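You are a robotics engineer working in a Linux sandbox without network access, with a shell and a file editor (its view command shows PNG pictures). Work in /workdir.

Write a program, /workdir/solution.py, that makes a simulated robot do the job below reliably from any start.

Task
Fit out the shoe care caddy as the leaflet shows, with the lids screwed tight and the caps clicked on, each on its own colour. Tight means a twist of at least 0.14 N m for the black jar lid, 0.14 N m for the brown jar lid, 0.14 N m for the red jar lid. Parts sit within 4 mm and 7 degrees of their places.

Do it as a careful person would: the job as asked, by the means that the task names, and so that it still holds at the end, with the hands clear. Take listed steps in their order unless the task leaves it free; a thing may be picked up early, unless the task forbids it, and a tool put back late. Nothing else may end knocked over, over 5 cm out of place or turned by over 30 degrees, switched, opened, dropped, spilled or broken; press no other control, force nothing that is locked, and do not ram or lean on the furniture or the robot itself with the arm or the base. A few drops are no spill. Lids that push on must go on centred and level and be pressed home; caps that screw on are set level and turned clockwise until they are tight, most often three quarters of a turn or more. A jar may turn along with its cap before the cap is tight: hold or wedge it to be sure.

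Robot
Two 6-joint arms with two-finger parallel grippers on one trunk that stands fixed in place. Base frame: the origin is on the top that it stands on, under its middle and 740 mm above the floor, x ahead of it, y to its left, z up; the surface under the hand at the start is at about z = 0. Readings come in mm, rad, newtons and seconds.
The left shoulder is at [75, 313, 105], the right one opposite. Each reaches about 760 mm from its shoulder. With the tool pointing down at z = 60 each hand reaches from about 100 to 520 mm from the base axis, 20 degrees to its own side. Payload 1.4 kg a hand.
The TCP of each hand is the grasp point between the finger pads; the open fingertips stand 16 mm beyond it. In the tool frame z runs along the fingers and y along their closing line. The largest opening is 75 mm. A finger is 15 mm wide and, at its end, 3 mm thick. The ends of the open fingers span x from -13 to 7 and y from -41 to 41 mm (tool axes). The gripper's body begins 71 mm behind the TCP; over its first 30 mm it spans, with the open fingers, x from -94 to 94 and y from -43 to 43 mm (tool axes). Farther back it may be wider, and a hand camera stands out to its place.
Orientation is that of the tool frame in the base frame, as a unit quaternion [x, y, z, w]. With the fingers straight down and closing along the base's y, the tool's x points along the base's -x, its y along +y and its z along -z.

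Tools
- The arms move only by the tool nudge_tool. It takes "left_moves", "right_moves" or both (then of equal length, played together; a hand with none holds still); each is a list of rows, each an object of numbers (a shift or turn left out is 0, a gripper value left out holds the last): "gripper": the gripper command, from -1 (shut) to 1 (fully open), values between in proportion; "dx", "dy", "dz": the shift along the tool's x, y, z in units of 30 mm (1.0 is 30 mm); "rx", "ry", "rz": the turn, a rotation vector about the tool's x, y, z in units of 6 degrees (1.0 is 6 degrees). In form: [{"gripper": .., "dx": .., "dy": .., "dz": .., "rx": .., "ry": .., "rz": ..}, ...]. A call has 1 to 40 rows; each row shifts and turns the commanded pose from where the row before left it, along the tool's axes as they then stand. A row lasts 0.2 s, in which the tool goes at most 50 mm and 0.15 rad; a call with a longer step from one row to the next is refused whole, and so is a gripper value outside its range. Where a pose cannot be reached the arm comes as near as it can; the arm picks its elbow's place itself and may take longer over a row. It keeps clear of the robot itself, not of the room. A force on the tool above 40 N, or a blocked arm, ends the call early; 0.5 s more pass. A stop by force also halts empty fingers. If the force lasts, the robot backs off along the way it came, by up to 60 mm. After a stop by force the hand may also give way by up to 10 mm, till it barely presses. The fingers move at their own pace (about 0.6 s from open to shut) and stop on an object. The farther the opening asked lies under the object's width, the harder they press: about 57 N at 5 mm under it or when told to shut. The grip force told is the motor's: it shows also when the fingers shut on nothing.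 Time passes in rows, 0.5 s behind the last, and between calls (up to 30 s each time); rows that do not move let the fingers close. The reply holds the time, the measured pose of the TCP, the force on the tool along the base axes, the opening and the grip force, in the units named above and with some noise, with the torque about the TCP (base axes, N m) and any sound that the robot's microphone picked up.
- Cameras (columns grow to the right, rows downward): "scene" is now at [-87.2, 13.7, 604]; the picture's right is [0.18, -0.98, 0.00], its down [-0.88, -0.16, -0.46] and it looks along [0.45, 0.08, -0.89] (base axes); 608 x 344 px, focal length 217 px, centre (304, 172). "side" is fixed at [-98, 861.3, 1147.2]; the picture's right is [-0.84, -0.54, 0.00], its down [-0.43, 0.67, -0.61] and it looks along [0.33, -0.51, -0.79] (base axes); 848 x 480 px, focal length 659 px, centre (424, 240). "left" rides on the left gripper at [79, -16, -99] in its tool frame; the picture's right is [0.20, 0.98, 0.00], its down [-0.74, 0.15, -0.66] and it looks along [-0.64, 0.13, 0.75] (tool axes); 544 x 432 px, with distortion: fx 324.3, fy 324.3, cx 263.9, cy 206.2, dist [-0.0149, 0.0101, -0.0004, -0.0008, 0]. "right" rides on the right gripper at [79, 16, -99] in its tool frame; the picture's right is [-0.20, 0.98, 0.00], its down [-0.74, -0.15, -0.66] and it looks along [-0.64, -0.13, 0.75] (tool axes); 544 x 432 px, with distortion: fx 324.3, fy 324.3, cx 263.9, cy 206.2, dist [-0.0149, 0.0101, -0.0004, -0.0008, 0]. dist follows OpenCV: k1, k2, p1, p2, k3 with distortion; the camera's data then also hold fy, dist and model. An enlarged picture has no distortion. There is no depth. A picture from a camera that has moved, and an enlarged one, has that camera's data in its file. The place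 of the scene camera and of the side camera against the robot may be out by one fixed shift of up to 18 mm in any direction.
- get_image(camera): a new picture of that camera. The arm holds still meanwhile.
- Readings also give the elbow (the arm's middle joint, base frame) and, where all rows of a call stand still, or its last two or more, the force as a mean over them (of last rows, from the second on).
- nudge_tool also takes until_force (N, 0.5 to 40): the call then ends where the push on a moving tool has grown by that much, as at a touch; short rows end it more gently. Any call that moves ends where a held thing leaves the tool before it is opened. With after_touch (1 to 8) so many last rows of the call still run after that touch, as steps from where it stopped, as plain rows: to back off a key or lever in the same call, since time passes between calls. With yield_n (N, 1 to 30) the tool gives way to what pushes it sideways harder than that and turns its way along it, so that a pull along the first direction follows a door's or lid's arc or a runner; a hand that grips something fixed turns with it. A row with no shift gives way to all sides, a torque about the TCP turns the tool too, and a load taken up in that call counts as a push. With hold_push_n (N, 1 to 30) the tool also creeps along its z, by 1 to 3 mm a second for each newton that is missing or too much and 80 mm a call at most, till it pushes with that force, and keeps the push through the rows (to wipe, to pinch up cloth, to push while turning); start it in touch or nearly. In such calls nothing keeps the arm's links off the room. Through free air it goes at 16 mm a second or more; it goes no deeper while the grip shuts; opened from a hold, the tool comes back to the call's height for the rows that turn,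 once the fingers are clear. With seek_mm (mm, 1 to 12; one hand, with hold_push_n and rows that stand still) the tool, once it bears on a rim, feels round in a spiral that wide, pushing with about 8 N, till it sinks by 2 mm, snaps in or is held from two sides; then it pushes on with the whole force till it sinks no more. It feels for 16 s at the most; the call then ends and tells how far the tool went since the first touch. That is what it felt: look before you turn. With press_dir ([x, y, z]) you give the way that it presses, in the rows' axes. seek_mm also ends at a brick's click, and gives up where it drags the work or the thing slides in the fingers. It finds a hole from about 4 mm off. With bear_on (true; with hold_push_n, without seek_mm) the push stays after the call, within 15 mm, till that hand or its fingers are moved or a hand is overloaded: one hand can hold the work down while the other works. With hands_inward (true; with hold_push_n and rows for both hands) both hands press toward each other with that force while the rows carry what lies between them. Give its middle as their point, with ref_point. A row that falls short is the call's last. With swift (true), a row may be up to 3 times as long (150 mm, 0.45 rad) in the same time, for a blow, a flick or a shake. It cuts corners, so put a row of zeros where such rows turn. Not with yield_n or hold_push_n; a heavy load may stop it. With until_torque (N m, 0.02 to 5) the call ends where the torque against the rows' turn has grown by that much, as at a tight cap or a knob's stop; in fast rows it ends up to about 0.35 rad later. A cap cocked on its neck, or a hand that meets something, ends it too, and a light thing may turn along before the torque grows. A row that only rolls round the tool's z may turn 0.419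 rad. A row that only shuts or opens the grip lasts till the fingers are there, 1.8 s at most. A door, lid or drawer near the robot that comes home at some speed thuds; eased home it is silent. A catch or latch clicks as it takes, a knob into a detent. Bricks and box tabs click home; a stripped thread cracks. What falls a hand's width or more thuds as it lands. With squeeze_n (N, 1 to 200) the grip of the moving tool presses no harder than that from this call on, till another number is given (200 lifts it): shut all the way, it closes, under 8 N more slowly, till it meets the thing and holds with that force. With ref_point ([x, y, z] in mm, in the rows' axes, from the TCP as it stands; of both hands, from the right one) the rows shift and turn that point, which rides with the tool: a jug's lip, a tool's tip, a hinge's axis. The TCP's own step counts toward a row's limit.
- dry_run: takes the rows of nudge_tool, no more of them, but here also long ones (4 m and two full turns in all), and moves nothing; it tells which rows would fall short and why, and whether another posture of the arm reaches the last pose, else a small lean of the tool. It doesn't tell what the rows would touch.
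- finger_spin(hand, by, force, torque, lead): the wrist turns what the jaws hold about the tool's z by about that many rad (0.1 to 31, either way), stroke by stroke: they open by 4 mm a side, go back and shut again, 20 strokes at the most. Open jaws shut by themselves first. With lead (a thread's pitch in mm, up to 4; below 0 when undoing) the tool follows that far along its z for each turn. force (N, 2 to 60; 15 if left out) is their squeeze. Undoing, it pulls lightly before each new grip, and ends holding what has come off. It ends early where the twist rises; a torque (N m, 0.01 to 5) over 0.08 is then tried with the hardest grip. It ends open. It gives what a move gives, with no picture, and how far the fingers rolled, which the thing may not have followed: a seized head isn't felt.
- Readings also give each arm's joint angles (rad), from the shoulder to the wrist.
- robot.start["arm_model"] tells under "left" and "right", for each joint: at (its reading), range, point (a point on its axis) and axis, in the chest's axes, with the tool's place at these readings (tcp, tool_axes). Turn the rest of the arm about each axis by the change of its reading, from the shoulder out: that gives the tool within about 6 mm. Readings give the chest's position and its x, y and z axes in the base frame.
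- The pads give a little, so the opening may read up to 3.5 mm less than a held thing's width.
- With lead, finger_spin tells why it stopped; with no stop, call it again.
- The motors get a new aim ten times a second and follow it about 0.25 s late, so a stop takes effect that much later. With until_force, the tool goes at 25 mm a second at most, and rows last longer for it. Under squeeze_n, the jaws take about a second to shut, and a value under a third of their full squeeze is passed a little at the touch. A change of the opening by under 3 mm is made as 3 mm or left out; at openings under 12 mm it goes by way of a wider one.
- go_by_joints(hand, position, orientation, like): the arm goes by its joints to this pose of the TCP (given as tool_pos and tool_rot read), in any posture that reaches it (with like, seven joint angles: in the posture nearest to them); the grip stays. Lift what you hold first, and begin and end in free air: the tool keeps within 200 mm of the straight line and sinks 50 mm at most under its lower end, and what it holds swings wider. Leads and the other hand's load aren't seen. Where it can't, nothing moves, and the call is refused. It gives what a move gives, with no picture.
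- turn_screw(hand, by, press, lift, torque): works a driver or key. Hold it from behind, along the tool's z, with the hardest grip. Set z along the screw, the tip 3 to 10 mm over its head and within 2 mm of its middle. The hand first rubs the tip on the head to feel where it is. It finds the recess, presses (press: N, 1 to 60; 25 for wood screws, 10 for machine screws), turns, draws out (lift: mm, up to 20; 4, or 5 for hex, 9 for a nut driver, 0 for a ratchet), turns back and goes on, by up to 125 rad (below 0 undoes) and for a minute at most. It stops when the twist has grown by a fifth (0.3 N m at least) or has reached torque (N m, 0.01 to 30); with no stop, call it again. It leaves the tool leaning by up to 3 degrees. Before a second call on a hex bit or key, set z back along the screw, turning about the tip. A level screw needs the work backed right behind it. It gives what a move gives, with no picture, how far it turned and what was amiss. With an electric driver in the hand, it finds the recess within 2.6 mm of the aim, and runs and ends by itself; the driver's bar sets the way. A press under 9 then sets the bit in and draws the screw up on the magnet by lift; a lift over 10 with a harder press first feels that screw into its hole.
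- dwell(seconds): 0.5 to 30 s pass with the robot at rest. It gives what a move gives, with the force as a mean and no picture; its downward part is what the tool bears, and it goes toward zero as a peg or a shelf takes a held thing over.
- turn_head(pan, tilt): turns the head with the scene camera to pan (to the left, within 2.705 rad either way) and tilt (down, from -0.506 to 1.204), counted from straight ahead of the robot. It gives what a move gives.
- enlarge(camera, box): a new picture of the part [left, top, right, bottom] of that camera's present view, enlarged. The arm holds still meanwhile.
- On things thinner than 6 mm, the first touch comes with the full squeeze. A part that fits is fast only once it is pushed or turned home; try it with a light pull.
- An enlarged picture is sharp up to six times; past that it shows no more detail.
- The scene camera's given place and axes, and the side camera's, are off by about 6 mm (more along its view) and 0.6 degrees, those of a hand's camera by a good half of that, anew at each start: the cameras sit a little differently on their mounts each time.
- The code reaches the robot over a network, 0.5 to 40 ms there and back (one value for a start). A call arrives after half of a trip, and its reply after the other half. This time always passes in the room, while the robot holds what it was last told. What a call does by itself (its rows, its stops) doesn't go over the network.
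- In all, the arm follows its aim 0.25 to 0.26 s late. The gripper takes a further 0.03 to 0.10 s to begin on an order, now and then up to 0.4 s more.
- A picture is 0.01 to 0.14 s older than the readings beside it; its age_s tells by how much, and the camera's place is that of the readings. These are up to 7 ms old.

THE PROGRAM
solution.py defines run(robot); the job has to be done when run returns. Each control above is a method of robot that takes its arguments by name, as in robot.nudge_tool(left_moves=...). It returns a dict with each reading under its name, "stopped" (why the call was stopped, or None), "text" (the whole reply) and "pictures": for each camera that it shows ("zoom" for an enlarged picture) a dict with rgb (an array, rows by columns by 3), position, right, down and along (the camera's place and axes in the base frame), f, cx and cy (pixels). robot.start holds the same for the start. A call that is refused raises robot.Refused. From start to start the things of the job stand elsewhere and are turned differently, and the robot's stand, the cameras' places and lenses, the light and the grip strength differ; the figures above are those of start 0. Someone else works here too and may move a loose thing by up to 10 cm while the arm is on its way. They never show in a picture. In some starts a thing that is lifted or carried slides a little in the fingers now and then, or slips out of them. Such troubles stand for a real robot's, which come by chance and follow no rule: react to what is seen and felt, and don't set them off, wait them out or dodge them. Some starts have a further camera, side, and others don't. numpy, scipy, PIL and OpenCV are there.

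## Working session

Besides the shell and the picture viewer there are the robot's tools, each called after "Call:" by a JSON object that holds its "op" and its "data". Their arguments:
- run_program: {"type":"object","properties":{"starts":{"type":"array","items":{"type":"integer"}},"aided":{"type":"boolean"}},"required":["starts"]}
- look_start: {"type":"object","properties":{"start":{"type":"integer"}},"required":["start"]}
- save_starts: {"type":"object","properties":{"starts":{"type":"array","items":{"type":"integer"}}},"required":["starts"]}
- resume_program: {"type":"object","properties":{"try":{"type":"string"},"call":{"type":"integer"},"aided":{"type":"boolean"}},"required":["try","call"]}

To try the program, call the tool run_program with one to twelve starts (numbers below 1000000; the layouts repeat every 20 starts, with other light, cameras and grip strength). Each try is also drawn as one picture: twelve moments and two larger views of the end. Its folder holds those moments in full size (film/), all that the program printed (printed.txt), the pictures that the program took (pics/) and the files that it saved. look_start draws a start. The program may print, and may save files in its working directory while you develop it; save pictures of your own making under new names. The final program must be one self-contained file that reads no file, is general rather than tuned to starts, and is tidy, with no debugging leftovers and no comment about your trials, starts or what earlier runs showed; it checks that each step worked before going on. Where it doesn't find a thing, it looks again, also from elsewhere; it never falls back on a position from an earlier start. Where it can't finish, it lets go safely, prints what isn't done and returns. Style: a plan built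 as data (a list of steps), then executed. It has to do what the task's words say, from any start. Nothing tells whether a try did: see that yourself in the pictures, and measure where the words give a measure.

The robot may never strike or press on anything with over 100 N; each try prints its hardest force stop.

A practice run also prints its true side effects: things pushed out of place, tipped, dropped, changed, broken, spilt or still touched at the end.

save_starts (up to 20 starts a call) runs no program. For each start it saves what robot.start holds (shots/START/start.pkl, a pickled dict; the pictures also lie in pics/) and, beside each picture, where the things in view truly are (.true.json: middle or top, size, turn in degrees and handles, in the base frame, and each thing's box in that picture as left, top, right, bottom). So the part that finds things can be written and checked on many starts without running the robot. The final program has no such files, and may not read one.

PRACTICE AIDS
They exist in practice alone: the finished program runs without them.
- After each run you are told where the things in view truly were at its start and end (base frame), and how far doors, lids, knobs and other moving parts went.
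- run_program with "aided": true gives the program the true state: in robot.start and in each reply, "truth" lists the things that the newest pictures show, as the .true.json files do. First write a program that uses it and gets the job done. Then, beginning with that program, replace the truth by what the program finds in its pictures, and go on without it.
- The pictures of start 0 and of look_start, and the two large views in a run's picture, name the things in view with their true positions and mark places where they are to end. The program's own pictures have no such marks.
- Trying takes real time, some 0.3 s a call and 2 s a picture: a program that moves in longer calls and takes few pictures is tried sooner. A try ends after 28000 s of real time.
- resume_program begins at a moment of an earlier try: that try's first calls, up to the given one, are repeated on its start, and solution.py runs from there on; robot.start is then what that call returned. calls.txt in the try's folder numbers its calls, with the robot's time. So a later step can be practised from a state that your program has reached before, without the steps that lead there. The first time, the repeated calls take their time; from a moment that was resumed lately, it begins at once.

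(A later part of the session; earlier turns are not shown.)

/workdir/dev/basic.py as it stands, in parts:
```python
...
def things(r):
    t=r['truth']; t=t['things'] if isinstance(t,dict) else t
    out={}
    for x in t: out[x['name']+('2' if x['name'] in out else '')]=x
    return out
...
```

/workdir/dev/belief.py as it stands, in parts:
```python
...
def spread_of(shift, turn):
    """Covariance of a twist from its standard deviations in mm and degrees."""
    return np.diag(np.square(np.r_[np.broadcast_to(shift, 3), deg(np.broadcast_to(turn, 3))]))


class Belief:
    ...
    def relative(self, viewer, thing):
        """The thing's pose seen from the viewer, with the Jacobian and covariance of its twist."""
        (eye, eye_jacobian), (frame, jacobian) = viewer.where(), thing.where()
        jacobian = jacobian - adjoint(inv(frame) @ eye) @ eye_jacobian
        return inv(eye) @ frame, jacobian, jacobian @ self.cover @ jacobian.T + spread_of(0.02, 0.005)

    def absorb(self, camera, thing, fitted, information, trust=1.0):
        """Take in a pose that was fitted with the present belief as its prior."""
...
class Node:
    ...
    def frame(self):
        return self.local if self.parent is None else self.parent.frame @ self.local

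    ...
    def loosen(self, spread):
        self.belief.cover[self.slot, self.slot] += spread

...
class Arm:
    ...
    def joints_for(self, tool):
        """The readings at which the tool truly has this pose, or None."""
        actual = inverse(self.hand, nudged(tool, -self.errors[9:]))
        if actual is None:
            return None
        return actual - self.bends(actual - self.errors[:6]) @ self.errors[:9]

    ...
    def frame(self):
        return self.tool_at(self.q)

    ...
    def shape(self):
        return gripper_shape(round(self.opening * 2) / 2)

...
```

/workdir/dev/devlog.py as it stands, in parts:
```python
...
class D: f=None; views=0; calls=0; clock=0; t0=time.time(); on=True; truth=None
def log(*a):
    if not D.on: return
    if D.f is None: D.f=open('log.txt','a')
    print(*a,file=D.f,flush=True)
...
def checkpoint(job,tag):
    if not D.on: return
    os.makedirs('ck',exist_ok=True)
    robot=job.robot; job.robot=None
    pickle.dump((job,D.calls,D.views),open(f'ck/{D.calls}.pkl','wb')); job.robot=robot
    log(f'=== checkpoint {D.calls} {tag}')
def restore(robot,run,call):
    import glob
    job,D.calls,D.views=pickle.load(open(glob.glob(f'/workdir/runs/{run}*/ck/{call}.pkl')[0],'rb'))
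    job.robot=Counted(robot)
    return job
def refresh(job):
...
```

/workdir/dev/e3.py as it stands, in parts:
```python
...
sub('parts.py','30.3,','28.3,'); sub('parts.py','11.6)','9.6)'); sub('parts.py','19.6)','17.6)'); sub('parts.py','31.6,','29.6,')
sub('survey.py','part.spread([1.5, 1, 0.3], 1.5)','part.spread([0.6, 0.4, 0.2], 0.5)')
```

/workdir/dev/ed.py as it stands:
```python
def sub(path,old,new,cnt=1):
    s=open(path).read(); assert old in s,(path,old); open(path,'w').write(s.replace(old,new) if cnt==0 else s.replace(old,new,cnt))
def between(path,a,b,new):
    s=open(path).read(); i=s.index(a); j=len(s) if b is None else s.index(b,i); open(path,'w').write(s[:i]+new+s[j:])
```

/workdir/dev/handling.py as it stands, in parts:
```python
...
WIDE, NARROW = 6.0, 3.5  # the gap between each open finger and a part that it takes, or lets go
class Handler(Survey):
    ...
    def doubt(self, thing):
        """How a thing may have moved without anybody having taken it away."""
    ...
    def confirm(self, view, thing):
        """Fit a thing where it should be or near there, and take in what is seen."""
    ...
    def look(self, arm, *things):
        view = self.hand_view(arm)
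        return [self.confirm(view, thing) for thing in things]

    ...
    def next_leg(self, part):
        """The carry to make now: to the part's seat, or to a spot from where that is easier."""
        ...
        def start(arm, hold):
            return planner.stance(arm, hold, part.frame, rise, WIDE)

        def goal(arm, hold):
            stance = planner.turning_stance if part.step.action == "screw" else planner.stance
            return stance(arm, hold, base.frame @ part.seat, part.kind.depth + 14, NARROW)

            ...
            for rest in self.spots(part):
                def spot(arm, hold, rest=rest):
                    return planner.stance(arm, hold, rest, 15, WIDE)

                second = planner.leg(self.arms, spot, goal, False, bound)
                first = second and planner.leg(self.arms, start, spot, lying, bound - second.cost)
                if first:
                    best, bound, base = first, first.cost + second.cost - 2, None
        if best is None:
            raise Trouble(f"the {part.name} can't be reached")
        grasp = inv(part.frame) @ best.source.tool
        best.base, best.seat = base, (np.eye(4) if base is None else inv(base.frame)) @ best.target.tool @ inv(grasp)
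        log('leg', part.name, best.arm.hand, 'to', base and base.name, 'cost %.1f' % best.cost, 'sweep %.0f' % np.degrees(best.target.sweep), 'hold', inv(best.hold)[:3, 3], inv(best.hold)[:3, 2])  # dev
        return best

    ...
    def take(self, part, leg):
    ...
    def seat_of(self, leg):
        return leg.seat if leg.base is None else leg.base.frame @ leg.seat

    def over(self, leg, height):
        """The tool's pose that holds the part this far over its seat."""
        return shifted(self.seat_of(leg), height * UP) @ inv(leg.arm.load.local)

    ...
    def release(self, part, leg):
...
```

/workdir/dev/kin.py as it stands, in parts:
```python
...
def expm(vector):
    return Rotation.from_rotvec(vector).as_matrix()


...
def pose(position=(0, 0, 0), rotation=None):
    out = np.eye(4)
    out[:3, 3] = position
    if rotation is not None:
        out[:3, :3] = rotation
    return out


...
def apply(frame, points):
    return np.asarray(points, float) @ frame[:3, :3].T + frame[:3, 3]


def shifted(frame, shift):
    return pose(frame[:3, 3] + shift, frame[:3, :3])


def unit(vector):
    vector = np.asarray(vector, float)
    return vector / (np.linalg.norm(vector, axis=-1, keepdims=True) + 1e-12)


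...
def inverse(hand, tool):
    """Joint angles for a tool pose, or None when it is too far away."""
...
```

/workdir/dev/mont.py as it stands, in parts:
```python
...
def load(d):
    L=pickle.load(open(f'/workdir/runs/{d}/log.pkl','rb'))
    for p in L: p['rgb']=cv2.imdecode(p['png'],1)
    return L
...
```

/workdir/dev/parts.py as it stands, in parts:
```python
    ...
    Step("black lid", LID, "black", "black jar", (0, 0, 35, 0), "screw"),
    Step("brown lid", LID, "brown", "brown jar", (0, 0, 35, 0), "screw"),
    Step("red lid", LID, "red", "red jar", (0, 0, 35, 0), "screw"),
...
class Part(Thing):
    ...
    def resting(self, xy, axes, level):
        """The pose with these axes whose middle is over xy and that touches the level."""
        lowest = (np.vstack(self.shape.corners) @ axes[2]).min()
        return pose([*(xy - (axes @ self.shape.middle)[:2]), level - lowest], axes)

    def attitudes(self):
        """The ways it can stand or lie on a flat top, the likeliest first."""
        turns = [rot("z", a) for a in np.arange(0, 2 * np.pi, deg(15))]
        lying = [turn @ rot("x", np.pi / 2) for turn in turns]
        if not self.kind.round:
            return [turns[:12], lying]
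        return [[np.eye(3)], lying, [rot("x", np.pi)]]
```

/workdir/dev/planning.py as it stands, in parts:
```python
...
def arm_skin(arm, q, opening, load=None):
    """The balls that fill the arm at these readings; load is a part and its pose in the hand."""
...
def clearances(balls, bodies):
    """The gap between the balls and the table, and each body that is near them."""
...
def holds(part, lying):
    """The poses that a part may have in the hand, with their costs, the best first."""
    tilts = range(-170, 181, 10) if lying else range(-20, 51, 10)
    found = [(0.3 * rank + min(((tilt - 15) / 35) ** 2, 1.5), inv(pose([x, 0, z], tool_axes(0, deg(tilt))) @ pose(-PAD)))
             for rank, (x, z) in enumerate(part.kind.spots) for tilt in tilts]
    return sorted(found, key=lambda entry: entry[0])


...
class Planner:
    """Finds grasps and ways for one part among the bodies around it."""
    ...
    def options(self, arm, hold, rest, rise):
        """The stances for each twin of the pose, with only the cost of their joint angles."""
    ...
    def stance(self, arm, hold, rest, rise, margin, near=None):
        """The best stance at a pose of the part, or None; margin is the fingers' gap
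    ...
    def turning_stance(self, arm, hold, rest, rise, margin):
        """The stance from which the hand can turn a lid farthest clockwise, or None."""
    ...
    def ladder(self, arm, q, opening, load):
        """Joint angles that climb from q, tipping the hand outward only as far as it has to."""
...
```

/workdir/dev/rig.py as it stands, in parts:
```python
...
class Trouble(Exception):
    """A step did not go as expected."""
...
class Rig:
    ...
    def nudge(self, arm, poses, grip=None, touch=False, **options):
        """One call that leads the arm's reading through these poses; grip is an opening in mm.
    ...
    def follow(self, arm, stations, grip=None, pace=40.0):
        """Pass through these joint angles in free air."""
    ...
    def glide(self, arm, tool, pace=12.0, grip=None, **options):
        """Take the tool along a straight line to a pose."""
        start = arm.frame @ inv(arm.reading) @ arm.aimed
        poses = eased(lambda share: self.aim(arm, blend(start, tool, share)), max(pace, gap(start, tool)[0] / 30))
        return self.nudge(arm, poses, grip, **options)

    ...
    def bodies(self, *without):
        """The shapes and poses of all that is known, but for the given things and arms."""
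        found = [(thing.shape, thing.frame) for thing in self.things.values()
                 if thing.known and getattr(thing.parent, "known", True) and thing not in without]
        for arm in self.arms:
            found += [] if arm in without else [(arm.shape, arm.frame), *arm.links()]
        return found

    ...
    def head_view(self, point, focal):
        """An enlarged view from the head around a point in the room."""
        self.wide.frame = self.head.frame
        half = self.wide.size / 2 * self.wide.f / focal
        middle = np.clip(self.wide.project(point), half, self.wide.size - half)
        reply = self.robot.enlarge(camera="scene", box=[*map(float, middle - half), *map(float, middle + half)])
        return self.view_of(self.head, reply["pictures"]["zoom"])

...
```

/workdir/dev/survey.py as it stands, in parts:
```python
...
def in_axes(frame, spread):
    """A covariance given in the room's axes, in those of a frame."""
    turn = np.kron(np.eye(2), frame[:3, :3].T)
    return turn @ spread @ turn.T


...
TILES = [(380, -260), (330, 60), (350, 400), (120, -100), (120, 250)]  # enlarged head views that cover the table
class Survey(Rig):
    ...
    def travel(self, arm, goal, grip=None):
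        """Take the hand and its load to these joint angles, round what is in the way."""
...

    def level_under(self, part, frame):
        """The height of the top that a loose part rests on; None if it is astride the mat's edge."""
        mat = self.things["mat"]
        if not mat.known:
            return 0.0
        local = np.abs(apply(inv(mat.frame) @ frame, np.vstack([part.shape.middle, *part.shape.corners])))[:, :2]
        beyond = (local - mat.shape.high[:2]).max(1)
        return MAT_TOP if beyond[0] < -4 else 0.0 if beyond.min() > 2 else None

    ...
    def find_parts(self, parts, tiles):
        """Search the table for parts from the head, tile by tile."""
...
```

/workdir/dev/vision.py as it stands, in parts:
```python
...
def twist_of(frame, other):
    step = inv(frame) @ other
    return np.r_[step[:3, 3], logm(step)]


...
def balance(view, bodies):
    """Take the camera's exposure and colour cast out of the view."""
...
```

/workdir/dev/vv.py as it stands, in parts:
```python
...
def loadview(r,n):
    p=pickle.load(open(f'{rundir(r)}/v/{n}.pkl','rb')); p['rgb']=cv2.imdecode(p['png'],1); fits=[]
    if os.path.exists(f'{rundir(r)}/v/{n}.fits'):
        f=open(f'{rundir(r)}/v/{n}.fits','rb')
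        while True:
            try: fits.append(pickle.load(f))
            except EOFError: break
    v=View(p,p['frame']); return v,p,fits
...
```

```bash
cd /workdir/dev; cat > x.py <<'EOF'
from ed import *
between('belief.py','    def absorb(','        weight, total','''    def absorb(self, camera, thing, fitted, information, trust=1.0, with_prior=True):
        """Take in a measured pose; with_prior if it was fitted with the present belief as its prior."""
        expected, _, spread = self.relative(camera, thing)
        pull = with_prior * trust * np.linalg.solve(spread, twist_of(expected, fitted))
''')
between('handling.py','    def over(self','    def release','''    def over(self, leg, height, turn=0.0):
        """The tool's pose that holds the part this far over its seat, and turned so far clockwise."""
        return self.seat_of(leg) @ pose(height * UP, rot("z", -turn)) @ inv(leg.arm.load.local)

    def height(self, leg):
        return leg.arm.load.frame[2, 3] - self.seat_of(leg)[2, 3]

    def approach(self, leg):
        """Joint angles that lead down to just over the seat."""
        arm, part = leg.arm, leg.arm.load
        q = inverse(arm.hand, self.aim(arm, self.over(leg, part.kind.depth + 10)))
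        return Planner(part, self.bodies(arm, part)).ladder(arm, q, arm.opening, (part, part.local))[0][3::-1]

    def bring(self, part, leg):
        """Carry the part to its seat, and have a look from well above."""
        self.travel(leg.arm, self.approach(leg)[0])
        part.loosen(self.doubt(part) / 30)
        self.look(leg.arm, *self.surroundings(leg))
        self.follow(leg.arm, self.approach(leg)[-3:], pace=15)

    def surroundings(self, leg):
        return [self.things["caddy"], leg.arm.load, *([leg.base] if isinstance(leg.base, Part) else [])]

    def line_up(self, part, leg):
        """Set the part right over its seat, as the hand's camera and the head see it."""
        self.look(leg.arm, *self.surroundings(leg))
        view = self.head_view(part.frame[:3, 3], 1000 if part.kind.round else 800)
        for thing in self.surroundings(leg):
            self.confirm(view, thing)
        log('rel', twist_of(self.seat_of(leg), part.frame) * [1, 1, 1, 57, 57, 57], 'sd', np.sqrt(np.diag(self.belief.relative(leg.base or self.head, part)[2]))[:3])  # dev
        self.glide(leg.arm, self.over(leg, part.kind.depth + 3), pace=4)

    def lower(self, leg, height, pace=2.5, **options):
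        self.glide(leg.arm, self.over(leg, height), pace, touch=True, **options)
        log('lower', round(height, 1), twist_of(self.seat_of(leg), leg.arm.load.frame) * [1, 1, 1, 57, 57, 57])  # dev
        return self.height(leg)

    def sink(self, leg):
        """Lower the part bit by bit; False if it comes to bear before it is home."""
        top = min(self.height(leg), leg.arm.load.kind.depth) - 7
        return all(self.lower(leg, height) < max(height + 5, 2.5) for height in np.linspace(top, -3, int(top / 10) + 2))

    def feel(self, part, leg):
        """Feel round for the opening from its rim; True if the part has dropped in."""
        arm, before = leg.arm, self.height(leg)
        self.nudge(arm, [arm.aimed] * 2, hold_push_n=8, seek_mm=6, press_dir=(-arm.frame[2, :3]).tolist())
        if self.height(leg) > before - 3:
            return False
        local = inv(leg.base.frame) @ part.frame
        self.belief.absorb(leg.base, part, pose([*leg.seat[:2, 3], local[2, 3]], local[:3, :3]),
                           np.diag([2.0, 2.0, 0, 0, 0, 0]), with_prior=False)
        return True

    def insert(self, part, leg):
        for attempt in range(4):
            self.line_up(part, leg)
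            if self.sink(leg) or (part.kind.round or attempt) and self.feel(part, leg) and self.sink(leg):
                self.lower(leg, 0)
                return
            self.glide(leg.arm, self.over(leg, part.kind.depth + 8), pace=4)
        raise Trouble(f"the {part.name} doesn't go in")

''')
EOF
python x.py
cat > ../solution.py <<'EOF'
import os
os.environ['OMP_NUM_THREADS']='1'
import sys
sys.path.insert(0,'/workdir/dev')
from handling import *
def run(robot):
    s=refresh(restore(robot,'019_start12',95))
    for step in PLAN[:3]: s.things[step.name].done=True
    for step in PLAN[3:7]:
        part=s.things[step.name]
        while True:
            leg=s.leg=s.next_leg(part)
            s.take(part,leg); s.bring(part,leg)
            if step.action!='insert' and leg.base:
                s.line_up(part,leg); checkpoint(s,'over '+part.name); return
            s.insert(part,leg); s.release(part,leg); part.done=bool(leg.base); checkpoint(s,'done '+part.name)
            if leg.base: break
EOF
```

```text
(no output)
```

Call:
{"op": "resume_program", "data": {"try": "runs/019_start12", "call": 95, "aided": true}}

```text
start 12: the program crashed; ended at 342 s after 62 calls; force stops 0; side effects: none; picture: runs/021_start12/film.png
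truly, at the start (base frame, mm): shoe care caddy middle [330.0, 9.0, 25.0], turned -96.0 degrees; slotted divider middle [337.0, 333.0, 29.0], turned -90.0 degrees; slotted divider middle [282.0, 333.0, 29.0], turned -90.0 degrees; handle panel middle [392.0, 333.0, 66.0], turned -90.0 degrees; black dauber middle [215.0, 368.0, 64.0], turned -90.0 degrees; brown dauber middle [215.0, 298.0, 64.0], turned -90.0 degrees; red dauber middle [215.0, 438.0, 64.0], turned -90.0 degrees; shoe horn middle [215.0, 233.0, 64.0], turned -90.0 degrees; black polish jar middle [293.0, -210.0, 31.0], turned -90.0 degrees; brown polish jar middle [293.0, -293.0, 31.0], turned -90.0 degrees; red polish jar middle [280.0, -363.0, 31.0], turned 16.0 degrees; white cleaner bottle middle [378.0, -323.0, 55.0], turned -90.0 degrees; blue gloss bottle middle [374.0, -394.0, 55.0], turned 24.0 degrees; black jar lid middle [170.0, -284.0, 15.0], turned -80.0 degrees; brown jar lid middle [193.0, -382.0, 16.0], turned -156.0 degrees; red jar lid middle [210.0, -210.0, 16.0], turned -90.0 degrees
truly, at the end (base frame, mm): shoe care caddy middle [331.0, 9.0, 25.0], turned -96.0 degrees; slotted divider middle [336.0, 56.0, 29.0], turned 174.0 degrees; slotted divider middle [326.0, -38.0, 29.0], turned 174.0 degrees; handle panel middle [331.0, 9.0, 66.0], turned 84.0 degrees; black dauber middle [215.0, 368.0, 64.0], turned -90.0 degrees; brown dauber middle [215.0, 298.0, 64.0], turned -90.0 degrees; red dauber middle [215.0, 438.0, 64.0], turned -90.0 degrees; shoe horn middle [215.0, 233.0, 64.0], turned -90.0 degrees; black polish jar middle [295.0, 109.0, 31.0], turned -161.0 degrees; brown polish jar middle [286.0, 13.0, 31.0], turned 10.0 degrees; red polish jar middle [277.0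, -81.0, 31.0], turned 76.0 degrees; white cleaner bottle middle [378.0, -323.0, 55.0], turned -90.0 degrees; blue gloss bottle middle [374.0, -394.0, 55.0], turned 24.0 degrees; black jar lid middle [170.0, -284.0, 15.0], turned -80.0 degrees; brown jar lid middle [193.0, -382.0, 16.0], turned -156.0 degrees; red jar lid middle [210.0, -210.0, 16.0], turned -90.0 degrees
Traceback (most recent call last):
  File "solution.py", line 12, in run
    leg=s.leg=s.next_leg(part)
              ~~~~~~~~~~^^^^^^
  File "/workdir/dev/handling.py", line 83, in next_leg
    raise Trouble(f"the {part.name} can't be reached")
rig.Trouble: the black lid can't be reached
```

```bash
cd /workdir/dev; W=150 ./lg 021 | grep -v ^view | grep -E "fit.*caddy|rel|lower|seated|leg|seek|check"
```

```text
leg black jar right to caddy cost 6.8 sweep 0 hold [-5.73 0. 32.93] [0.5 0. -0.87]
 fit v38 caddy: share 0.69 n 619 blur 3.3 d [-0.08 -2.21 0.41] [-0.12 0.47 -0.21] chi 1.8
 fit v38 caddy: share 0.69 n 623 blur 10.1 d [-0.06 -2.25 0.44] [-0.11 0.47 -0.24] chi 1.3
 fit v39 caddy: share 0.68 n 341 blur 1.4 d [-0.2 -1.63 -0.28] [0.22 0.1 0.05] chi 2.5
 fit v39 caddy: share 0.62 n 346 blur 9.1 d [-0.18 -2.05 -0.36] [0.15 0.14 0.] chi 1.0
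 fit v40 caddy: share 0.83 n 419 blur 1.1 d [0.21 0.98 -0.04] [0.07 0.04 0.22] chi 1.6
rel [0.29 1.9 19.76 -0.28 -0.04 -0.33] sd [0.36 0.52 0.26]
lower 2.6 [-0.12 0.35 4.07 0.07 0.08 -0.4]
lower -3.0 [0.46 0.35 -1.02 0.07 0.09 -0.4]
lower 0 [-0.43 0.45 0.14 0.1 0.16 -0.26]
 fit v41 caddy: share 0.64 n 459 blur 3.1 d [0.8 -0.88 -0.36] [-0.06 -0.03 -0.07] chi 0.7
 fit v41 caddy: share 0.65 n 457 blur 9.2 d [0.81 -0.88 -0.35] [-0.06 -0.03 -0.08] chi 0.4
seated black jar [-0.72 0.86 0.06 -0.96 -0.04 0.]
=== checkpoint 117 done black jar
leg brown jar right to caddy cost 7.7 sweep 0 hold [-3.36 0. 34.53] [0.17 0. -0.98]
 fit v45 caddy: share 0.78 n 330 blur 2.6 d [0.73 -2.09 -0.3] [-0.03 0.28 0.02] chi 1.8
 fit v46 caddy: share 0.62 n 134 blur 1.3 d [0.25 0.9 -0.63] [-0.32 0.09 -0.12] chi 2.2
 fit v46 caddy: share 0.66 n 132 blur 9.3 d [0.35 0.9 -0.54] [-0.3 0.13 -0.28] chi 1.4
 fit v47 caddy: share 0.82 n 965 blur 1.1 d [-1.15 0.9 0.21] [0.18 0.04 0.12] chi 2.5
rel [-0.34 0.5 20.12 -0.46 0.39 0.09] sd [0.39 0.48 0.4]
lower 2.6 [-0. 0.1 1.93 0.02 -0.05 -0.08]
lower -3.0 [-0.41 -0.06 -0.49 -0.08 -0.01 -0.2]
lower 0 [-0.65 -0.32 0.01 -0.08 -0.01 -0.2]
 fit v48 caddy: share 0.68 n 160 blur 3.7 d [1.31 -0.4 -0.3] [-0.2 0.1 -0.36] chi 1.2
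 fit v48 caddy: share 0.70 n 162 blur 11.5 d [1.21 -0.4 -0.41] [-0.19 0.2 -0.37] chi 1.2
seated brown jar [0.01 -0.25 0. 0.11 0. 0.]
=== checkpoint 137 done brown jar
leg red jar right to caddy cost 6.8 sweep 0 hold [-5.73 0. 32.93] [0.5 0. -0.87]
 fit v52 caddy: share 0.80 n 700 blur 2.5 d [-0.38 1.67 1.18] [0.02 0.45 -0.16] chi 2.1
 fit v53 caddy: share 0.73 n 470 blur 1.2 d [-0.52 -0.32 0.82] [-0.11 0.28 0.06] chi 1.8
 fit v54 caddy: share 0.78 n 982 blur 1.0 d [-0.94 -0.32 0.11] [0.07 0.03 0.39] chi 2.4
rel [-0.22 0.39 19.35 -0.38 0.22 -0.14] sd [0.25 0.33 0.23]
lower 2.6 [0.25 -0.54 3.43 -0.03 0.1 -0.21]
lower -3.0 [-0.39 0.3 -0.1 -0.05 0.11 -0.11]
lower 0 [0.25 -0.04 0.6 -0.06 0.13 -0.]
 fit v55 caddy: share 0.74 n 552 blur 3.1 d [-0.08 -0.24 1.18] [-0.14 0.18 -0.19] chi 1.5
seated red jar [0.05 -0.25 0.08 0.54 0.35 -0.]
=== checkpoint 157 done red jar
```

```bash
cd /workdir/dev; cat > offl.py <<'EOF'
from vv import *
from handling import *
import devlog
class R:
    def __init__(s,st=12): s.start=pickle.load(open(f'/workdir/shots/{st}/start.pkl','rb'))
def job_at(run,call):
    return refresh(restore(R(),run,call))
EOF
cat > x.py <<'EOF'
from offl import *
s=job_at('021',157)
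for n in ('black lid','brown lid','red lid'):
  part=s.things[n]; print(n,part.frame[:3,3],part.frame[:3,2])
  planner=Planner(part,s.bodies(part,*s.arms)); base=s.things[part.step.base]
  for arm in s.arms:
    out=[]
    for c,hold in holds(part,False):
        a=planner.stance(arm,hold,part.frame,15,WIDE); b=planner.turning_stance(arm,hold,base.frame@part.seat,25,NARROW)
        t=inv(hold); out.append(f"{np.degrees(np.arcsin(t[0,2])):.0f}/{apply(t,PAD)[2]:.0f}:{a and round(a.cost,1)},{b and (round(b.cost,1),round(np.degrees(b.sweep)))}")
    print(arm.hand,' '.join(out).replace('np.float64','').replace('None','-'))
EOF
OMP_NUM_THREADS=1 python x.py; python vv.py 013_start12 "[7,8]" 2 1.5
```

```text
black lid [ 166.97 -284.98    0.76] [-0.21  0.02  0.98]
left 10/11:-,- 20/10:-,- 0/10:-,- 30/10:-,((7.2), 30) 10/12:-,- 20/13:-,- 0/12:-,- 30/12:-,((6.7), 30) -10/10:-,- 40/10:-,((5.7), 50) -10/12:-,- 40/12:-,((5.4), 50) -20/11:-,((7.8), 30) 50/11:-,((5.3), 60) -20/12:-,((7.1), 30) 50/13:-,((4.9), 60)
right 10/11:-,- 20/10:-,- 0/10:-,- 30/10:-,- 10/12:-,- 20/13:-,- 0/12:-,- 30/12:-,- -10/10:-,- 40/10:-,((7.5), 30) -10/12:-,- 40/12:-,((7.1), 30) -20/11:-,- 50/11:-,((6.1), 50) -20/12:-,- 50/13:-,((5.3), 50)
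brown lid [ 184.47 -380.02    8.  ] [-0.  0.  1.]
left 10/11:-,- 20/10:-,- 0/10:-,- 30/10:-,((8.3), 30) 10/12:-,- 20/13:-,- 0/12:-,- 30/12:-,((8.0), 30) -10/10:-,((6.9), 40) 40/10:-,((5.8), 60) -10/12:-,((6.5), 40) 40/12:-,((5.4), 60) -20/11:-,((7.0), 40) 50/11:-,((5.1), 70) -20/12:-,((6.3), 40) 50/13:-,((4.8), 70)
right 10/11:4.0,- 20/10:5.2,- 0/10:3.4,((7.3), 30) 30/10:-,((8.5), 30) 10/12:3.0,- 20/13:4.0,- 0/12:2.5,((6.9), 30) 30/12:5.1,((8.1), 30) -10/10:3.6,((6.8), 40) 40/10:-,((6.0), 60) -10/12:2.7,((6.3), 40) 40/12:-,((5.2), 60) -20/11:3.9,((7.0), 40) 50/11:-,((5.5), 60) -20/12:2.8,((6.5), 40) 50/13:-,((4.9), 60)
red lid [ 202.52 -206.93    7.98] [-0. -0.  1.]
left 10/11:-,- 20/10:-,- 0/10:-,- 30/10:-,((6.5), 40) 10/12:-,- 20/13:4.1,- 0/12:-,- 30/12:-,((6.2), 40) -10/10:-,- 40/10:-,((5.8), 50) -10/12:-,- 40/12:-,((5.4), 60) -20/11:5.0,- 50/11:-,((5.2), 60) -20/12:3.8,- 50/13:-,((4.8), 60)
right 10/11:3.7,- 20/10:4.5,((6.0), 50) 0/10:3.0,- 30/10:-,((4.6), 60) 10/12:2.6,- 20/13:3.2,((5.2), 50) 0/12:2.3,- 30/12:3.9,((4.2), 60) -10/10:3.4,((6.4), 40) 40/10:-,((4.1), 90) -10/12:2.5,((5.9), 40) 40/12:4.8,((3.7), 90) -20/11:3.8,((6.4), 40) 50/11:-,((4.4), 90) -20/12:2.8,((5.9), 50) 50/13:-,((3.9), 90)
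```

View /workdir/pics/m.png

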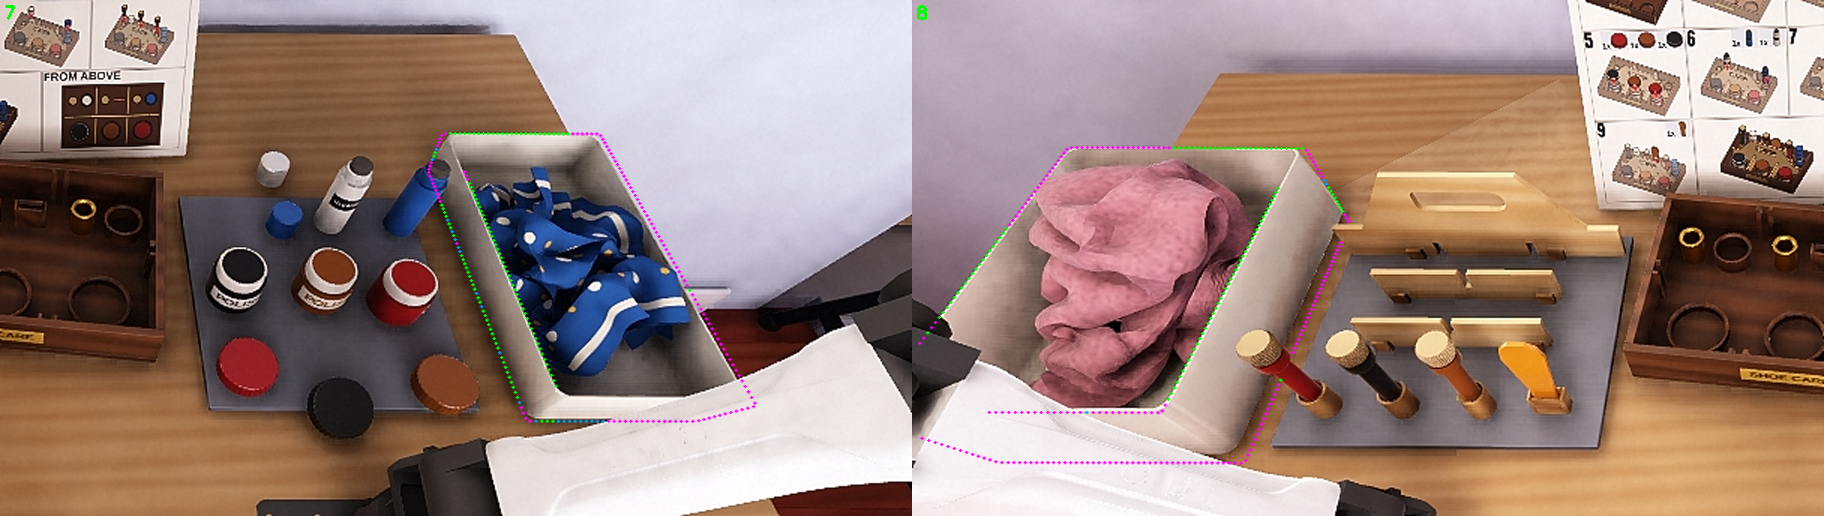

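```bash
cd /workdir/dev; cat > x.py <<'EOF'
from ed import *
between('survey.py','    def level_under(','    def spot(','''    def terrain(self, points):
        """The height of the top under each point, and how far that is from changing."""
        level, margin = np.zeros(len(points)), np.full(len(points), FAR)
        for mat in (self.things["mat"], self.things["rack"]):
            if mat.known:
                local = apply(inv(mat.frame), points)
                beyond = np.maximum(mat.shape.low - local, local - mat.shape.high)[:, :2].max(1)
                level[beyond < 0], margin = MAT_TOP, np.minimum(margin, np.abs(beyond))
        return level, margin

    def level_under(self, part, frame):
        """The height of the top that a loose part rests on; None if it is astride a mat's edge."""
        level, margin = self.terrain(apply(frame, np.vstack([part.shape.middle, *part.shape.corners])))
        return MAT_TOP if level[0] and margin[0] > 4 else 0.0 if not level.any() and margin.min() > 2 else None

    def settled(self, part, frame):
        """The nearest pose in which a part can rest, and how unsure that is."""
        level, middle = self.level_under(part, frame), apply(frame, part.shape.middle)[:2]
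        if level is None:
            corners = apply(frame, np.vstack(part.shape.corners))
            rest, room = shifted(frame, (self.terrain(corners)[0] - corners[:, 2]).max() * UP), spread_of([5, 5, 1], 8)
        else:
            axes = min((a for attitude in part.attitudes() for a in attitude), key=lambda a: -a[2] @ frame[2, :3])
            if part.kind.round and abs(axes[2, 2]) < 0.5:
                flat = rot("z", np.arctan2(frame[0, 2], -frame[1, 2])) @ rot("x", np.pi / 2)
            else:
                sine = np.cross(frame[:3, :3] @ axes[2], UP)
                flat = expm(unit(sine) * np.arcsin(np.linalg.norm(sine))) @ frame[:3, :3]
            rest, room = part.resting(middle, flat, level), spread_of([5, 5, 0.3], [0.1, 0.1, 8])
        keep = np.diag([1, 1, 1, 1, 1, 0.01 if part.kind.round else 1])
        return rest, keep @ in_axes(rest, room) @ keep + spread_of(0.01, 0.001)

''')
sub('handling.py','''            stance = planner.turning_stance if part.step.action == "screw" else planner.stance
            return stance(arm,''','''            return planner.stance(arm,''')
sub('handling.py',"'sweep %.0f' % np.degrees(best.target.sweep), ","")
EOF
python x.py; cat > x.py <<'EOF'
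from offl import *
s=job_at('021',157)
v,p,fits=loadview('013',7); v.camera=s.head; v.number=0; balance(v,s.bodies())
part=s.things['black lid']; s.spot(v,part,(170,-284),40); print(part.frame)
for n in ('black lid','brown lid','red lid'):
  part=s.things[n]; t0=time.time()
  leg=s.next_leg(part); print(n,leg.arm.hand,leg.base and leg.base.name,leg.cost,inv(leg.hold)[:3,2],time.time()-t0)
part=s.things['black lid']
planner=Planner(part,s.bodies(part,*s.arms)); base=s.things[part.step.base]; arm=s.arms[0]
names=['table']+[n for n,t in s.things.items() if t.known and t is not part]
for c,hold in holds(part,False)[5:7]:
  print(inv(hold)[:3,2])
  for st in planner.options(arm,hold,base.frame@part.seat,25):
    if st.cost<np.inf:
        B=arm_skin(arm,arm.joints_for(st.tool),59.4); g=[(round(clearances(B,[b])[-1],1),n) for b,n in zip(planner.bodies,names[1:])]
        print(round(np.degrees(np.arctan2(st.rest[1,0],st.rest[0,0]))),round(st.cost,1),min(g),end='; ')
EOF
OMP_NUM_THREADS=1 python x.py | sed 's/np.float64//g'
```

```text
[[   0.96    0.     -0.28  163.87]
 [   0.      1.      0.02 -281.57]
 [   0.28   -0.02    0.96    8.47]
 [   0.      0.      0.      1.  ]]
black lid left black jar 10.438236312118566 [ 0.5   0.   -0.87] 2.866304874420166
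brown lid right brown jar 7.468647283185621 [ 0.  0. -1.] 4.771482944488525
red lid right red jar 6.722433714678939 [ 0.  0. -1.] 5.760830402374268
[ 0.34  0.   -0.94]
0 0.1 ((-2.1), 'handle panel'); 10 0.1 ((-2.2), 'handle panel'); 20 0.2 ((-2.9), 'handle panel'); 30 0.2 ((-2.6), 'handle panel'); 40 0.3 ((-1.8), 'handle panel'); 50 0.5 ((-1.8), 'handle panel'); 60 0.9 ((-2.3), 'handle panel'); -140 0.7 ((-3.0), 'handle panel'); -130 0.5 ((-2.5), 'handle panel'); -120 0.3 ((-2.4), 'handle panel'); -110 0.3 ((-3.0), 'handle panel'); -100 0.2 ((-2.8), 'handle panel'); -90 0.1 ((-1.8), 'handle panel'); -80 0.1 ((-0.6), 'handle panel'); -70 0.1 ((1.6), 'handle panel'); -60 0.0 ((-6.8), 'shoe horn'); -50 0.0 ((0.3), 'shoe horn'); -40 0.0 ((6.3), 'black jar'); -30 0.0 ((6.3), 'black jar'); -20 0.0 ((6.3), 'black jar'); -10 0.1 ((1.7), 'handle panel'); [ 0.  0. -1.]
0 0.2 ((-2.3), 'handle panel'); 10 0.2 ((-1.9), 'handle panel'); 20 0.2 ((-3.0), 'handle panel'); 30 0.2 ((-2.9), 'handle panel'); 40 0.3 ((-2.7), 'handle panel'); 50 0.3 ((-2.2), 'handle panel'); 60 0.4 ((-2.5), 'handle panel'); 70 0.5 ((-1.6), 'handle panel'); -160 0.9 ((7.8), 'black jar'); -150 0.4 ((2.9), 'handle panel'); -140 0.3 ((-2.5), 'handle panel'); -130 0.3 ((-2.6), 'handle panel'); -120 0.2 ((-2.5), 'handle panel'); -110 0.2 ((-2.8), 'handle panel'); -100 0.2 ((-2.8), 'handle panel'); -90 0.2 ((-2.6), 'handle panel'); -80 0.1 ((-6.5), 'handle panel'); -70 0.1 ((-8.9), 'handle panel'); -60 0.1 ((-12.4), 'handle panel'); -50 0.1 ((-9.3), 'handle panel'); -40 0.1 ((-3.5), 'handle panel'); -30 0.1 ((-2.9), 'handle panel'); -20 0.1 ((-0.2), 'handle panel'); -10 0.1 ((-2.0), 'handle panel'); 
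```

```bash
cd /workdir/dev; cat >> devlog.py <<'EOF'
def log_truth(*names):
    if not D.truth: return
    T=D.truth['things'] if isinstance(D.truth,dict) else D.truth
    log('   truth',[{k:v for k,v in t.items() if k not in('box','size')} for t in T if any(n in t['name'] for n in names)])
EOF
cat > ../solution.py <<'EOF'
import os
os.environ['OMP_NUM_THREADS']='1'
import sys
sys.path.insert(0,'/workdir/dev')
from handling import *
def run(robot):
    s=refresh(restore(robot,'021_start12',157))
    part=s.things['black lid']
    s.find_parts([part],TILES)
    leg=s.leg=s.next_leg(part)
    s.take(part,leg); s.bring(part,leg); s.line_up(part,leg); checkpoint(s,'over')
    for h in (10,8,6,4,2,0,-2):
        s.lower(leg,h)
        if leg.arm.force[2]>10: break
    s.look(leg.arm,*s.surroundings(leg)); log_truth('black jar','black pol')
    log('rel', twist_of(s.seat_of(leg), part.frame) * [1, 1, 1, 57, 57, 57])
    checkpoint(s,'on')
EOF
```

```text
(no output)
```

Call:
{"op": "resume_program", "data": {"try": "runs/021_start12", "call": 157, "aided": true}}

```text
start 12: the program crashed; ended at 353 s after 5 calls; force stops 0; side effects: none; picture: runs/022_start12/film.png
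truly, at the start (base frame, mm): shoe care caddy middle [330.0, 9.0, 25.0], turned -96.0 degrees; slotted divider middle [337.0, 333.0, 29.0], turned -90.0 degrees; slotted divider middle [282.0, 333.0, 29.0], turned -90.0 degrees; handle panel middle [392.0, 333.0, 66.0], turned -90.0 degrees; black dauber middle [215.0, 368.0, 64.0], turned -90.0 degrees; brown dauber middle [215.0, 298.0, 64.0], turned -90.0 degrees; red dauber middle [215.0, 438.0, 64.0], turned -90.0 degrees; shoe horn middle [215.0, 233.0, 64.0], turned -90.0 degrees; black polish jar middle [293.0, -210.0, 31.0], turned -90.0 degrees; brown polish jar middle [293.0, -293.0, 31.0], turned -90.0 degrees; red polish jar middle [280.0, -363.0, 31.0], turned 16.0 degrees; white cleaner bottle middle [378.0, -323.0, 55.0], turned -90.0 degrees; blue gloss bottle middle [374.0, -394.0, 55.0], turned 24.0 degrees; black jar lid middle [170.0, -284.0, 15.0], turned -80.0 degrees; brown jar lid middle [193.0, -382.0, 16.0], turned -156.0 degrees; red jar lid middle [210.0, -210.0, 16.0], turned -90.0 degrees
truly, at the end (base frame, mm): shoe care caddy middle [331.0, 9.0, 25.0], turned -96.0 degrees; slotted divider middle [336.0, 56.0, 29.0], turned 174.0 degrees; slotted divider middle [326.0, -38.0, 29.0], turned 174.0 degrees; handle panel middle [331.0, 9.0, 66.0], turned 84.0 degrees; black dauber middle [215.0, 368.0, 64.0], turned -90.0 degrees; brown dauber middle [215.0, 298.0, 64.0], turned -90.0 degrees; red dauber middle [215.0, 438.0, 64.0], turned -90.0 degrees; shoe horn middle [215.0, 233.0, 64.0], turned -90.0 degrees; black polish jar middle [295.0, 109.0, 31.0], turned -161.0 degrees; brown polish jar middle [286.0, 13.0, 31.0], turned 10.0 degrees; red polish jar middle [277.0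, -81.0, 31.0], turned 76.0 degrees; white cleaner bottle middle [378.0, -323.0, 55.0], turned -90.0 degrees; blue gloss bottle middle [374.0, -394.0, 55.0], turned 24.0 degrees; black jar lid middle [170.0, -284.0, 15.0], turned -80.0 degrees; brown jar lid middle [193.0, -382.0, 16.0], turned -156.0 degrees; red jar lid middle [210.0, -210.0, 16.0], turned -90.0 degrees
Traceback (most recent call last):
  File "solution.py", line 10, in run
    leg=s.leg=s.next_leg(part)
              ~~~~~~~~~~^^^^^^
  File "/workdir/dev/handling.py", line 82, in next_leg
    raise Trouble(f"the {part.name} can't be reached")
rig.Trouble: the black lid can't be reached
```

```bash
cd /workdir/dev; W=330 ./lg 022 | grep -v ^view
```

```text
 fit v56 black lid: share 0.10 n 123 blur 3.3 d [7.38 7.02 0.1] [-0. -0.01 0.04] chi 2.0
 spot black lid 0.06 [547.38 -116.98 0.1] [0. -0. 1.]
 fit v56 black lid: share 0.22 n 72 blur 3.4 d [3.69 -4.41 0.04] [0. -0. -0.01] chi 1.1
 spot black lid 0.12 [491.69 -112.41 0.04] [0. 0. 1.]
 fit v56 black lid: share 0.18 n 123 blur 3.3 d [3.84 2.7 0.07] [-0. -0.01 0.02] chi 0.9
 spot black lid 0.11 [559.84 -105.3 0.07] [0. -0. 1.]
 fit v56 black lid: share 0.45 n 66 blur 5.4 d [-1.82 -0.04 8.23] [0.01 5.27 -0.] chi 1.8
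 fit v56 black lid: share 0.47 n 57 blur 6.1 d [5.96 0.5 4.51] [-7.33 -10.34 0.02] chi 2.2
 spot black lid 0.30 [167.08 -276.53 34.7] [0.01 0.99 0.13]
 fit v56 black lid: share 0.51 n 59 blur 5.2 d [-2.88 -0.06 10.17] [0.01 11.45 -0.] chi 2.5
 fit v56 black lid: share 0.48 n 50 blur 6.1 d [-1.6 0.39 4.17] [-5.11 -5.81 0.18] chi 2.3
 spot black lid 0.27 [165.86 -270.61 34.59] [0.01 1. 0.09]
 fit v56 black lid: share 0.24 n 54 blur 4.1 d [-4.21 0.03 -0.05] [-0. -3.92 -0.] chi 1.0
 spot black lid 0.12 [463.99 -124.43 26.23] [-0. 1. 0.]
 fit v56 black lid: share 0.16 n 135 blur 3.2 d [6.11 6.07 -0.11] [-0. 0.01 0.01] chi 1.7
 spot black lid 0.09 [546.11 -130.07 14.61] [0. 0. -1.]
 fit v56 black lid: share 0.22 n 171 blur 3.2 d [11.33 -3.47 -0.17] [-0. 0.02 -0.03] chi 2.4
 spot black lid 0.12 [567.33 -104.53 14.67] [0. 0. -1.]
 fit v56 black lid: share 0.15 n 110 blur 3.3 d [3.71 4.45 -0.04] [0. 0. 0.01] chi 1.2
 spot black lid 0.08 [491.71 -112.45 14.54] [0. -0. -1.]
 fit v57 black lid: share 0.19 n 123 blur 3.3 d [0.73 3.67 0.] [0. -0. 0.02] chi 0.7
 spot black lid 0.12 [562.73 -104.33 0.] [0. 0. 1.]
 fit v57 black lid: share 0.04 n 104 blur 3.3 d [1.88 -1.48 0.03] [-0. -0. -0.] chi 0.5
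 spot black lid 0.02 [543.88 -125.48 0.03] [0. -0. 1.]
 fit v57 black lid: share 0.12 n 91 blur 3.5 d [11.3 -3.3 0.11] [-0. -0.01 0.] chi 2.3
 spot black lid 0.06 [497.3 -103.3 0.11] [0. -0. 1.]
 fit v57 black lid: share 0.39 n 62 blur 5.4 d [2.13 0.01 7.64] [-0. -18.87 -0.] chi 2.8
 fit v57 black lid: share 0.39 n 62 blur 5.6 d [0.17 -0. 0.04] [0. -0.45 0.] chi 0.1
 spot black lid 0.26 [172.27 -100.49 26.2] [0. 1. -0.]
 fit v57 black lid: share 0.43 n 35 blur 5.8 d [-1.11 0. -9.67] [-0. 2.59 0.] chi 2.0
 fit v57 black lid: share 0.65 n 23 blur 5.8 d [-20.45 0.06 -0.17] [0. 6.42 0.01] chi 4.1
 spot black lid 0.18 [186.62 -125.19 26.26] [0. 1. -0.]
 fit v57 black lid: share 0.24 n 150 blur 3.5 d [2.32 0.05 2.] [-0. 5.33 0.] chi 0.9
 spot black lid 0.14 [535.93 -98.65 26.25] [0. 1. 0.]
 fit v57 black lid: share 0.23 n 171 blur 3.2 d [5.11 -7.07 -0.06] [0. 0.01 -0.04] chi 1.7
 spot black lid 0.14 [567.11 -104.93 14.56] [0. -0. -1.]
 fit v57 black lid: share 0.15 n 134 blur 3.4 d [-12.23 -9.31 0.14] [0. -0.02 -0.01] chi 3.1
 spot black lid 0.07 [473.77 -90.69 14.36] [-0. -0. -1.]
 fit v57 black lid: share 0.15 n 134 blur 3.2 d [3.86 6.25 -0.08] [-0. 0.01 0.02] chi 1.5
 spot black lid 0.08 [545.86 -130.25 14.58] [0. 0. -1.]
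 spot black lid 0.00 [462. 608. 0.] [0. 0. 1.]
 spot black lid 0.00 [122. 204. 0.] [0. 0. 1.]
 spot black lid 0.00 [122. 232. 0.] [0. 0. 1.]
 spot black lid 0.00 [444.87 601.13 26.2] [0. 1. 0.]
 spot black lid 0.00 [455.13 590.87 26.2] [0. 1. 0.]
 spot black lid 0.00 [443.72 599.62 26.2] [0. 1. 0.]
 spot black lid 0.00 [462. 608. 14.5] [0. 0. -1.]
 spot black lid 0.00 [122. 472. 14.5] [0. 0. -1.]
 spot black lid 0.00 [122. 320. 14.5] [0. 0. -1.]
 fit v59 black lid: share 0.21 n 131 blur 5.7 d [0.12 4.26 -0.01] [-0. 0. -0.] chi 0.8
 spot black lid 0.13 [60.12 -211.74 -0.01] [-0. -0. 1.]
 fit v59 black lid: share 0.27 n 160 blur 5.9 d [2.09 8.56 0.] [-0. -0. -0.01] chi 1.8
 fit v59 black lid: share 0.26 n 160 blur 5.8 d [0.65 0.02 0.01] [-0. 0. 0.] chi 0.1
 spot black lid 0.16 [22.74 -7.42 0.01] [-0. -0. 1.]
 fit v59 black lid: share 0.36 n 160 blur 5.9 d [0.61 -2.93 -0.02] [0. -0. 0.] chi 0.6
 fit v59 black lid: share 0.36 n 160 blur 5.9 d [-0.01 0.05 -0.01] [0. -0. 0.] chi 0.0
 spot black lid 0.21 [20.6 17.12 -0.01] [0. 0. 1.]
 fit v59 black lid: share 0.39 n 108 blur 6.5 d [-9.42 0.01 1.17] [-0. 13.76 0.] chi 2.6
 fit v59 black lid: share 0.44 n 108 blur 6.5 d [-0.7 0.01 -0.08] [-0.01 1.46 0.] chi 0.2
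 spot black lid 0.29 [34.25 -10.23 26.21] [0. 1. 0.]
 fit v59 black lid: share 0.44 n 108 blur 6.5 d [-3.27 0.01 1.67] [-0.01 0.14 0.] chi 0.7
 fit v59 black lid: share 0.43 n 108 blur 6.5 d [-0.02 0.02 0.03] [-0.01 -0.08 0.] chi 0.1
 spot black lid 0.28 [34.21 -10.25 26.22] [0. 1. 0.]
 fit v59 black lid: share 0.32 n 152 blur 6.4 d [1.74 -0. -2.55] [0. -11.75 -0.] chi 1.6
 fit v59 black lid: share 0.30 n 152 blur 6.5 d [-0.02 0.01 0.04] [0. -0.28 0.] chi 0.0
 spot black lid 0.18 [18.13 15.12 26.21] [0. 1. -0.]
 fit v59 black lid: share 0.16 n 170 blur 5.5 d [0.78 -3.35 -0.02] [-0. -0. -0.] chi 0.7
 spot black lid 0.09 [60.78 -212.65 14.52] [-0. 0. -1.]
 fit v59 black lid: share 0.27 n 175 blur 5.9 d [0.48 -2.9 -0.02] [-0. -0. 0.] chi 0.6
 fit v59 black lid: share 0.28 n 173 blur 5.9 d [0.22 0.58 0.02] [0. 0. -0.] chi 0.1
 spot black lid 0.17 [16.7 -9.68 14.48] [0. -0. -1.]
 fit v59 black lid: share 0.17 n 150 blur 5.7 d [1.8 4.24 -0.02] [0. -0. -0.01] chi 0.9
 spot black lid 0.10 [41.8 -248.24 14.52] [-0. -0. -1.]
 fit v60 black lid: share 0.16 n 110 blur 5.7 d [0.45 1.63 0.03] [0. 0. -0.] chi 0.3
 spot black lid 0.10 [64.45 275.63 0.03] [-0. 0. 1.]
 fit v60 black lid: share 0.41 n 114 blur 5.9 d [-9.51 -4.77 -0.] [0. -0. -0.] chi 2.1
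 fit v60 black lid: share 0.37 n 117 blur 5.9 d [-1.6 0.06 -0.01] [-0. -0. -0.] chi 0.3
 spot black lid 0.20 [12.89 -14.71 -0.01] [0. -0. 1.]
 fit v60 black lid: share 0.20 n 107 blur 5.9 d [-0.91 12.36 0.04] [-0. 0. -0.] chi 2.5
 spot black lid 0.13 [47.09 282.36 0.04] [-0. -0. 1.]
 fit v60 black lid: share 0.30 n 152 blur 6.4 d [1. -0.02 -3.97] [-0. -5.64 -0.] chi 1.1
 fit v60 black lid: share 0.31 n 153 blur 6.5 d [0.86 -0.01 -0.36] [0. 2.9 -0.] chi 0.4
 spot black lid 0.19 [16.4 16.85 26.19] [-0. 1. -0.]
 fit v60 black lid: share 0.29 n 153 blur 6.4 d [-2.28 -0.03 -5.56] [-0. -5.5 -0.] chi 1.4
 fit v60 black lid: share 0.31 n 153 blur 6.5 d [0.06 -0.01 -0.19] [0. 0.34 -0.] chi 0.1
 spot black lid 0.18 [13.85 17.6 26.19] [-0. 1. -0.]
 fit v60 black lid: share 0.39 n 108 blur 6.5 d [4.42 -0.03 -3.48] [0. 5.22 -0.] chi 1.3
 fit v60 black lid: share 0.38 n 111 blur 6.4 d [-4.27 0.01 3.43] [-0.01 -7.96 -0.] chi 1.5
 spot black lid 0.26 [34.81 19.34 26.21] [0. 1. 0.]
 fit v60 black lid: share 0.20 n 120 blur 5.6 d [2.16 -9.07 -0.04] [-0. -0.01 0.01] chi 1.9
 spot black lid 0.12 [66.16 279.07 14.54] [-0. 0. -1.]
 fit v60 black lid: share 0.20 n 125 blur 5.7 d [3.04 -11.95 -0.04] [-0. -0. 0.01] chi 2.5
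 spot black lid 0.13 [47.04 281.95 14.54] [-0. 0. -1.]
 fit v60 black lid: share 0.24 n 135 blur 5.8 d [-7.03 4.84 0.02] [0. -0. 0.] chi 1.7
 spot black lid 0.15 [16.97 -14.84 14.48] [-0. -0. -1.]
```

```bash
cd /workdir/dev; python vv.py 022 "[-56]" 1 1.3
```

```text
(no output)
```

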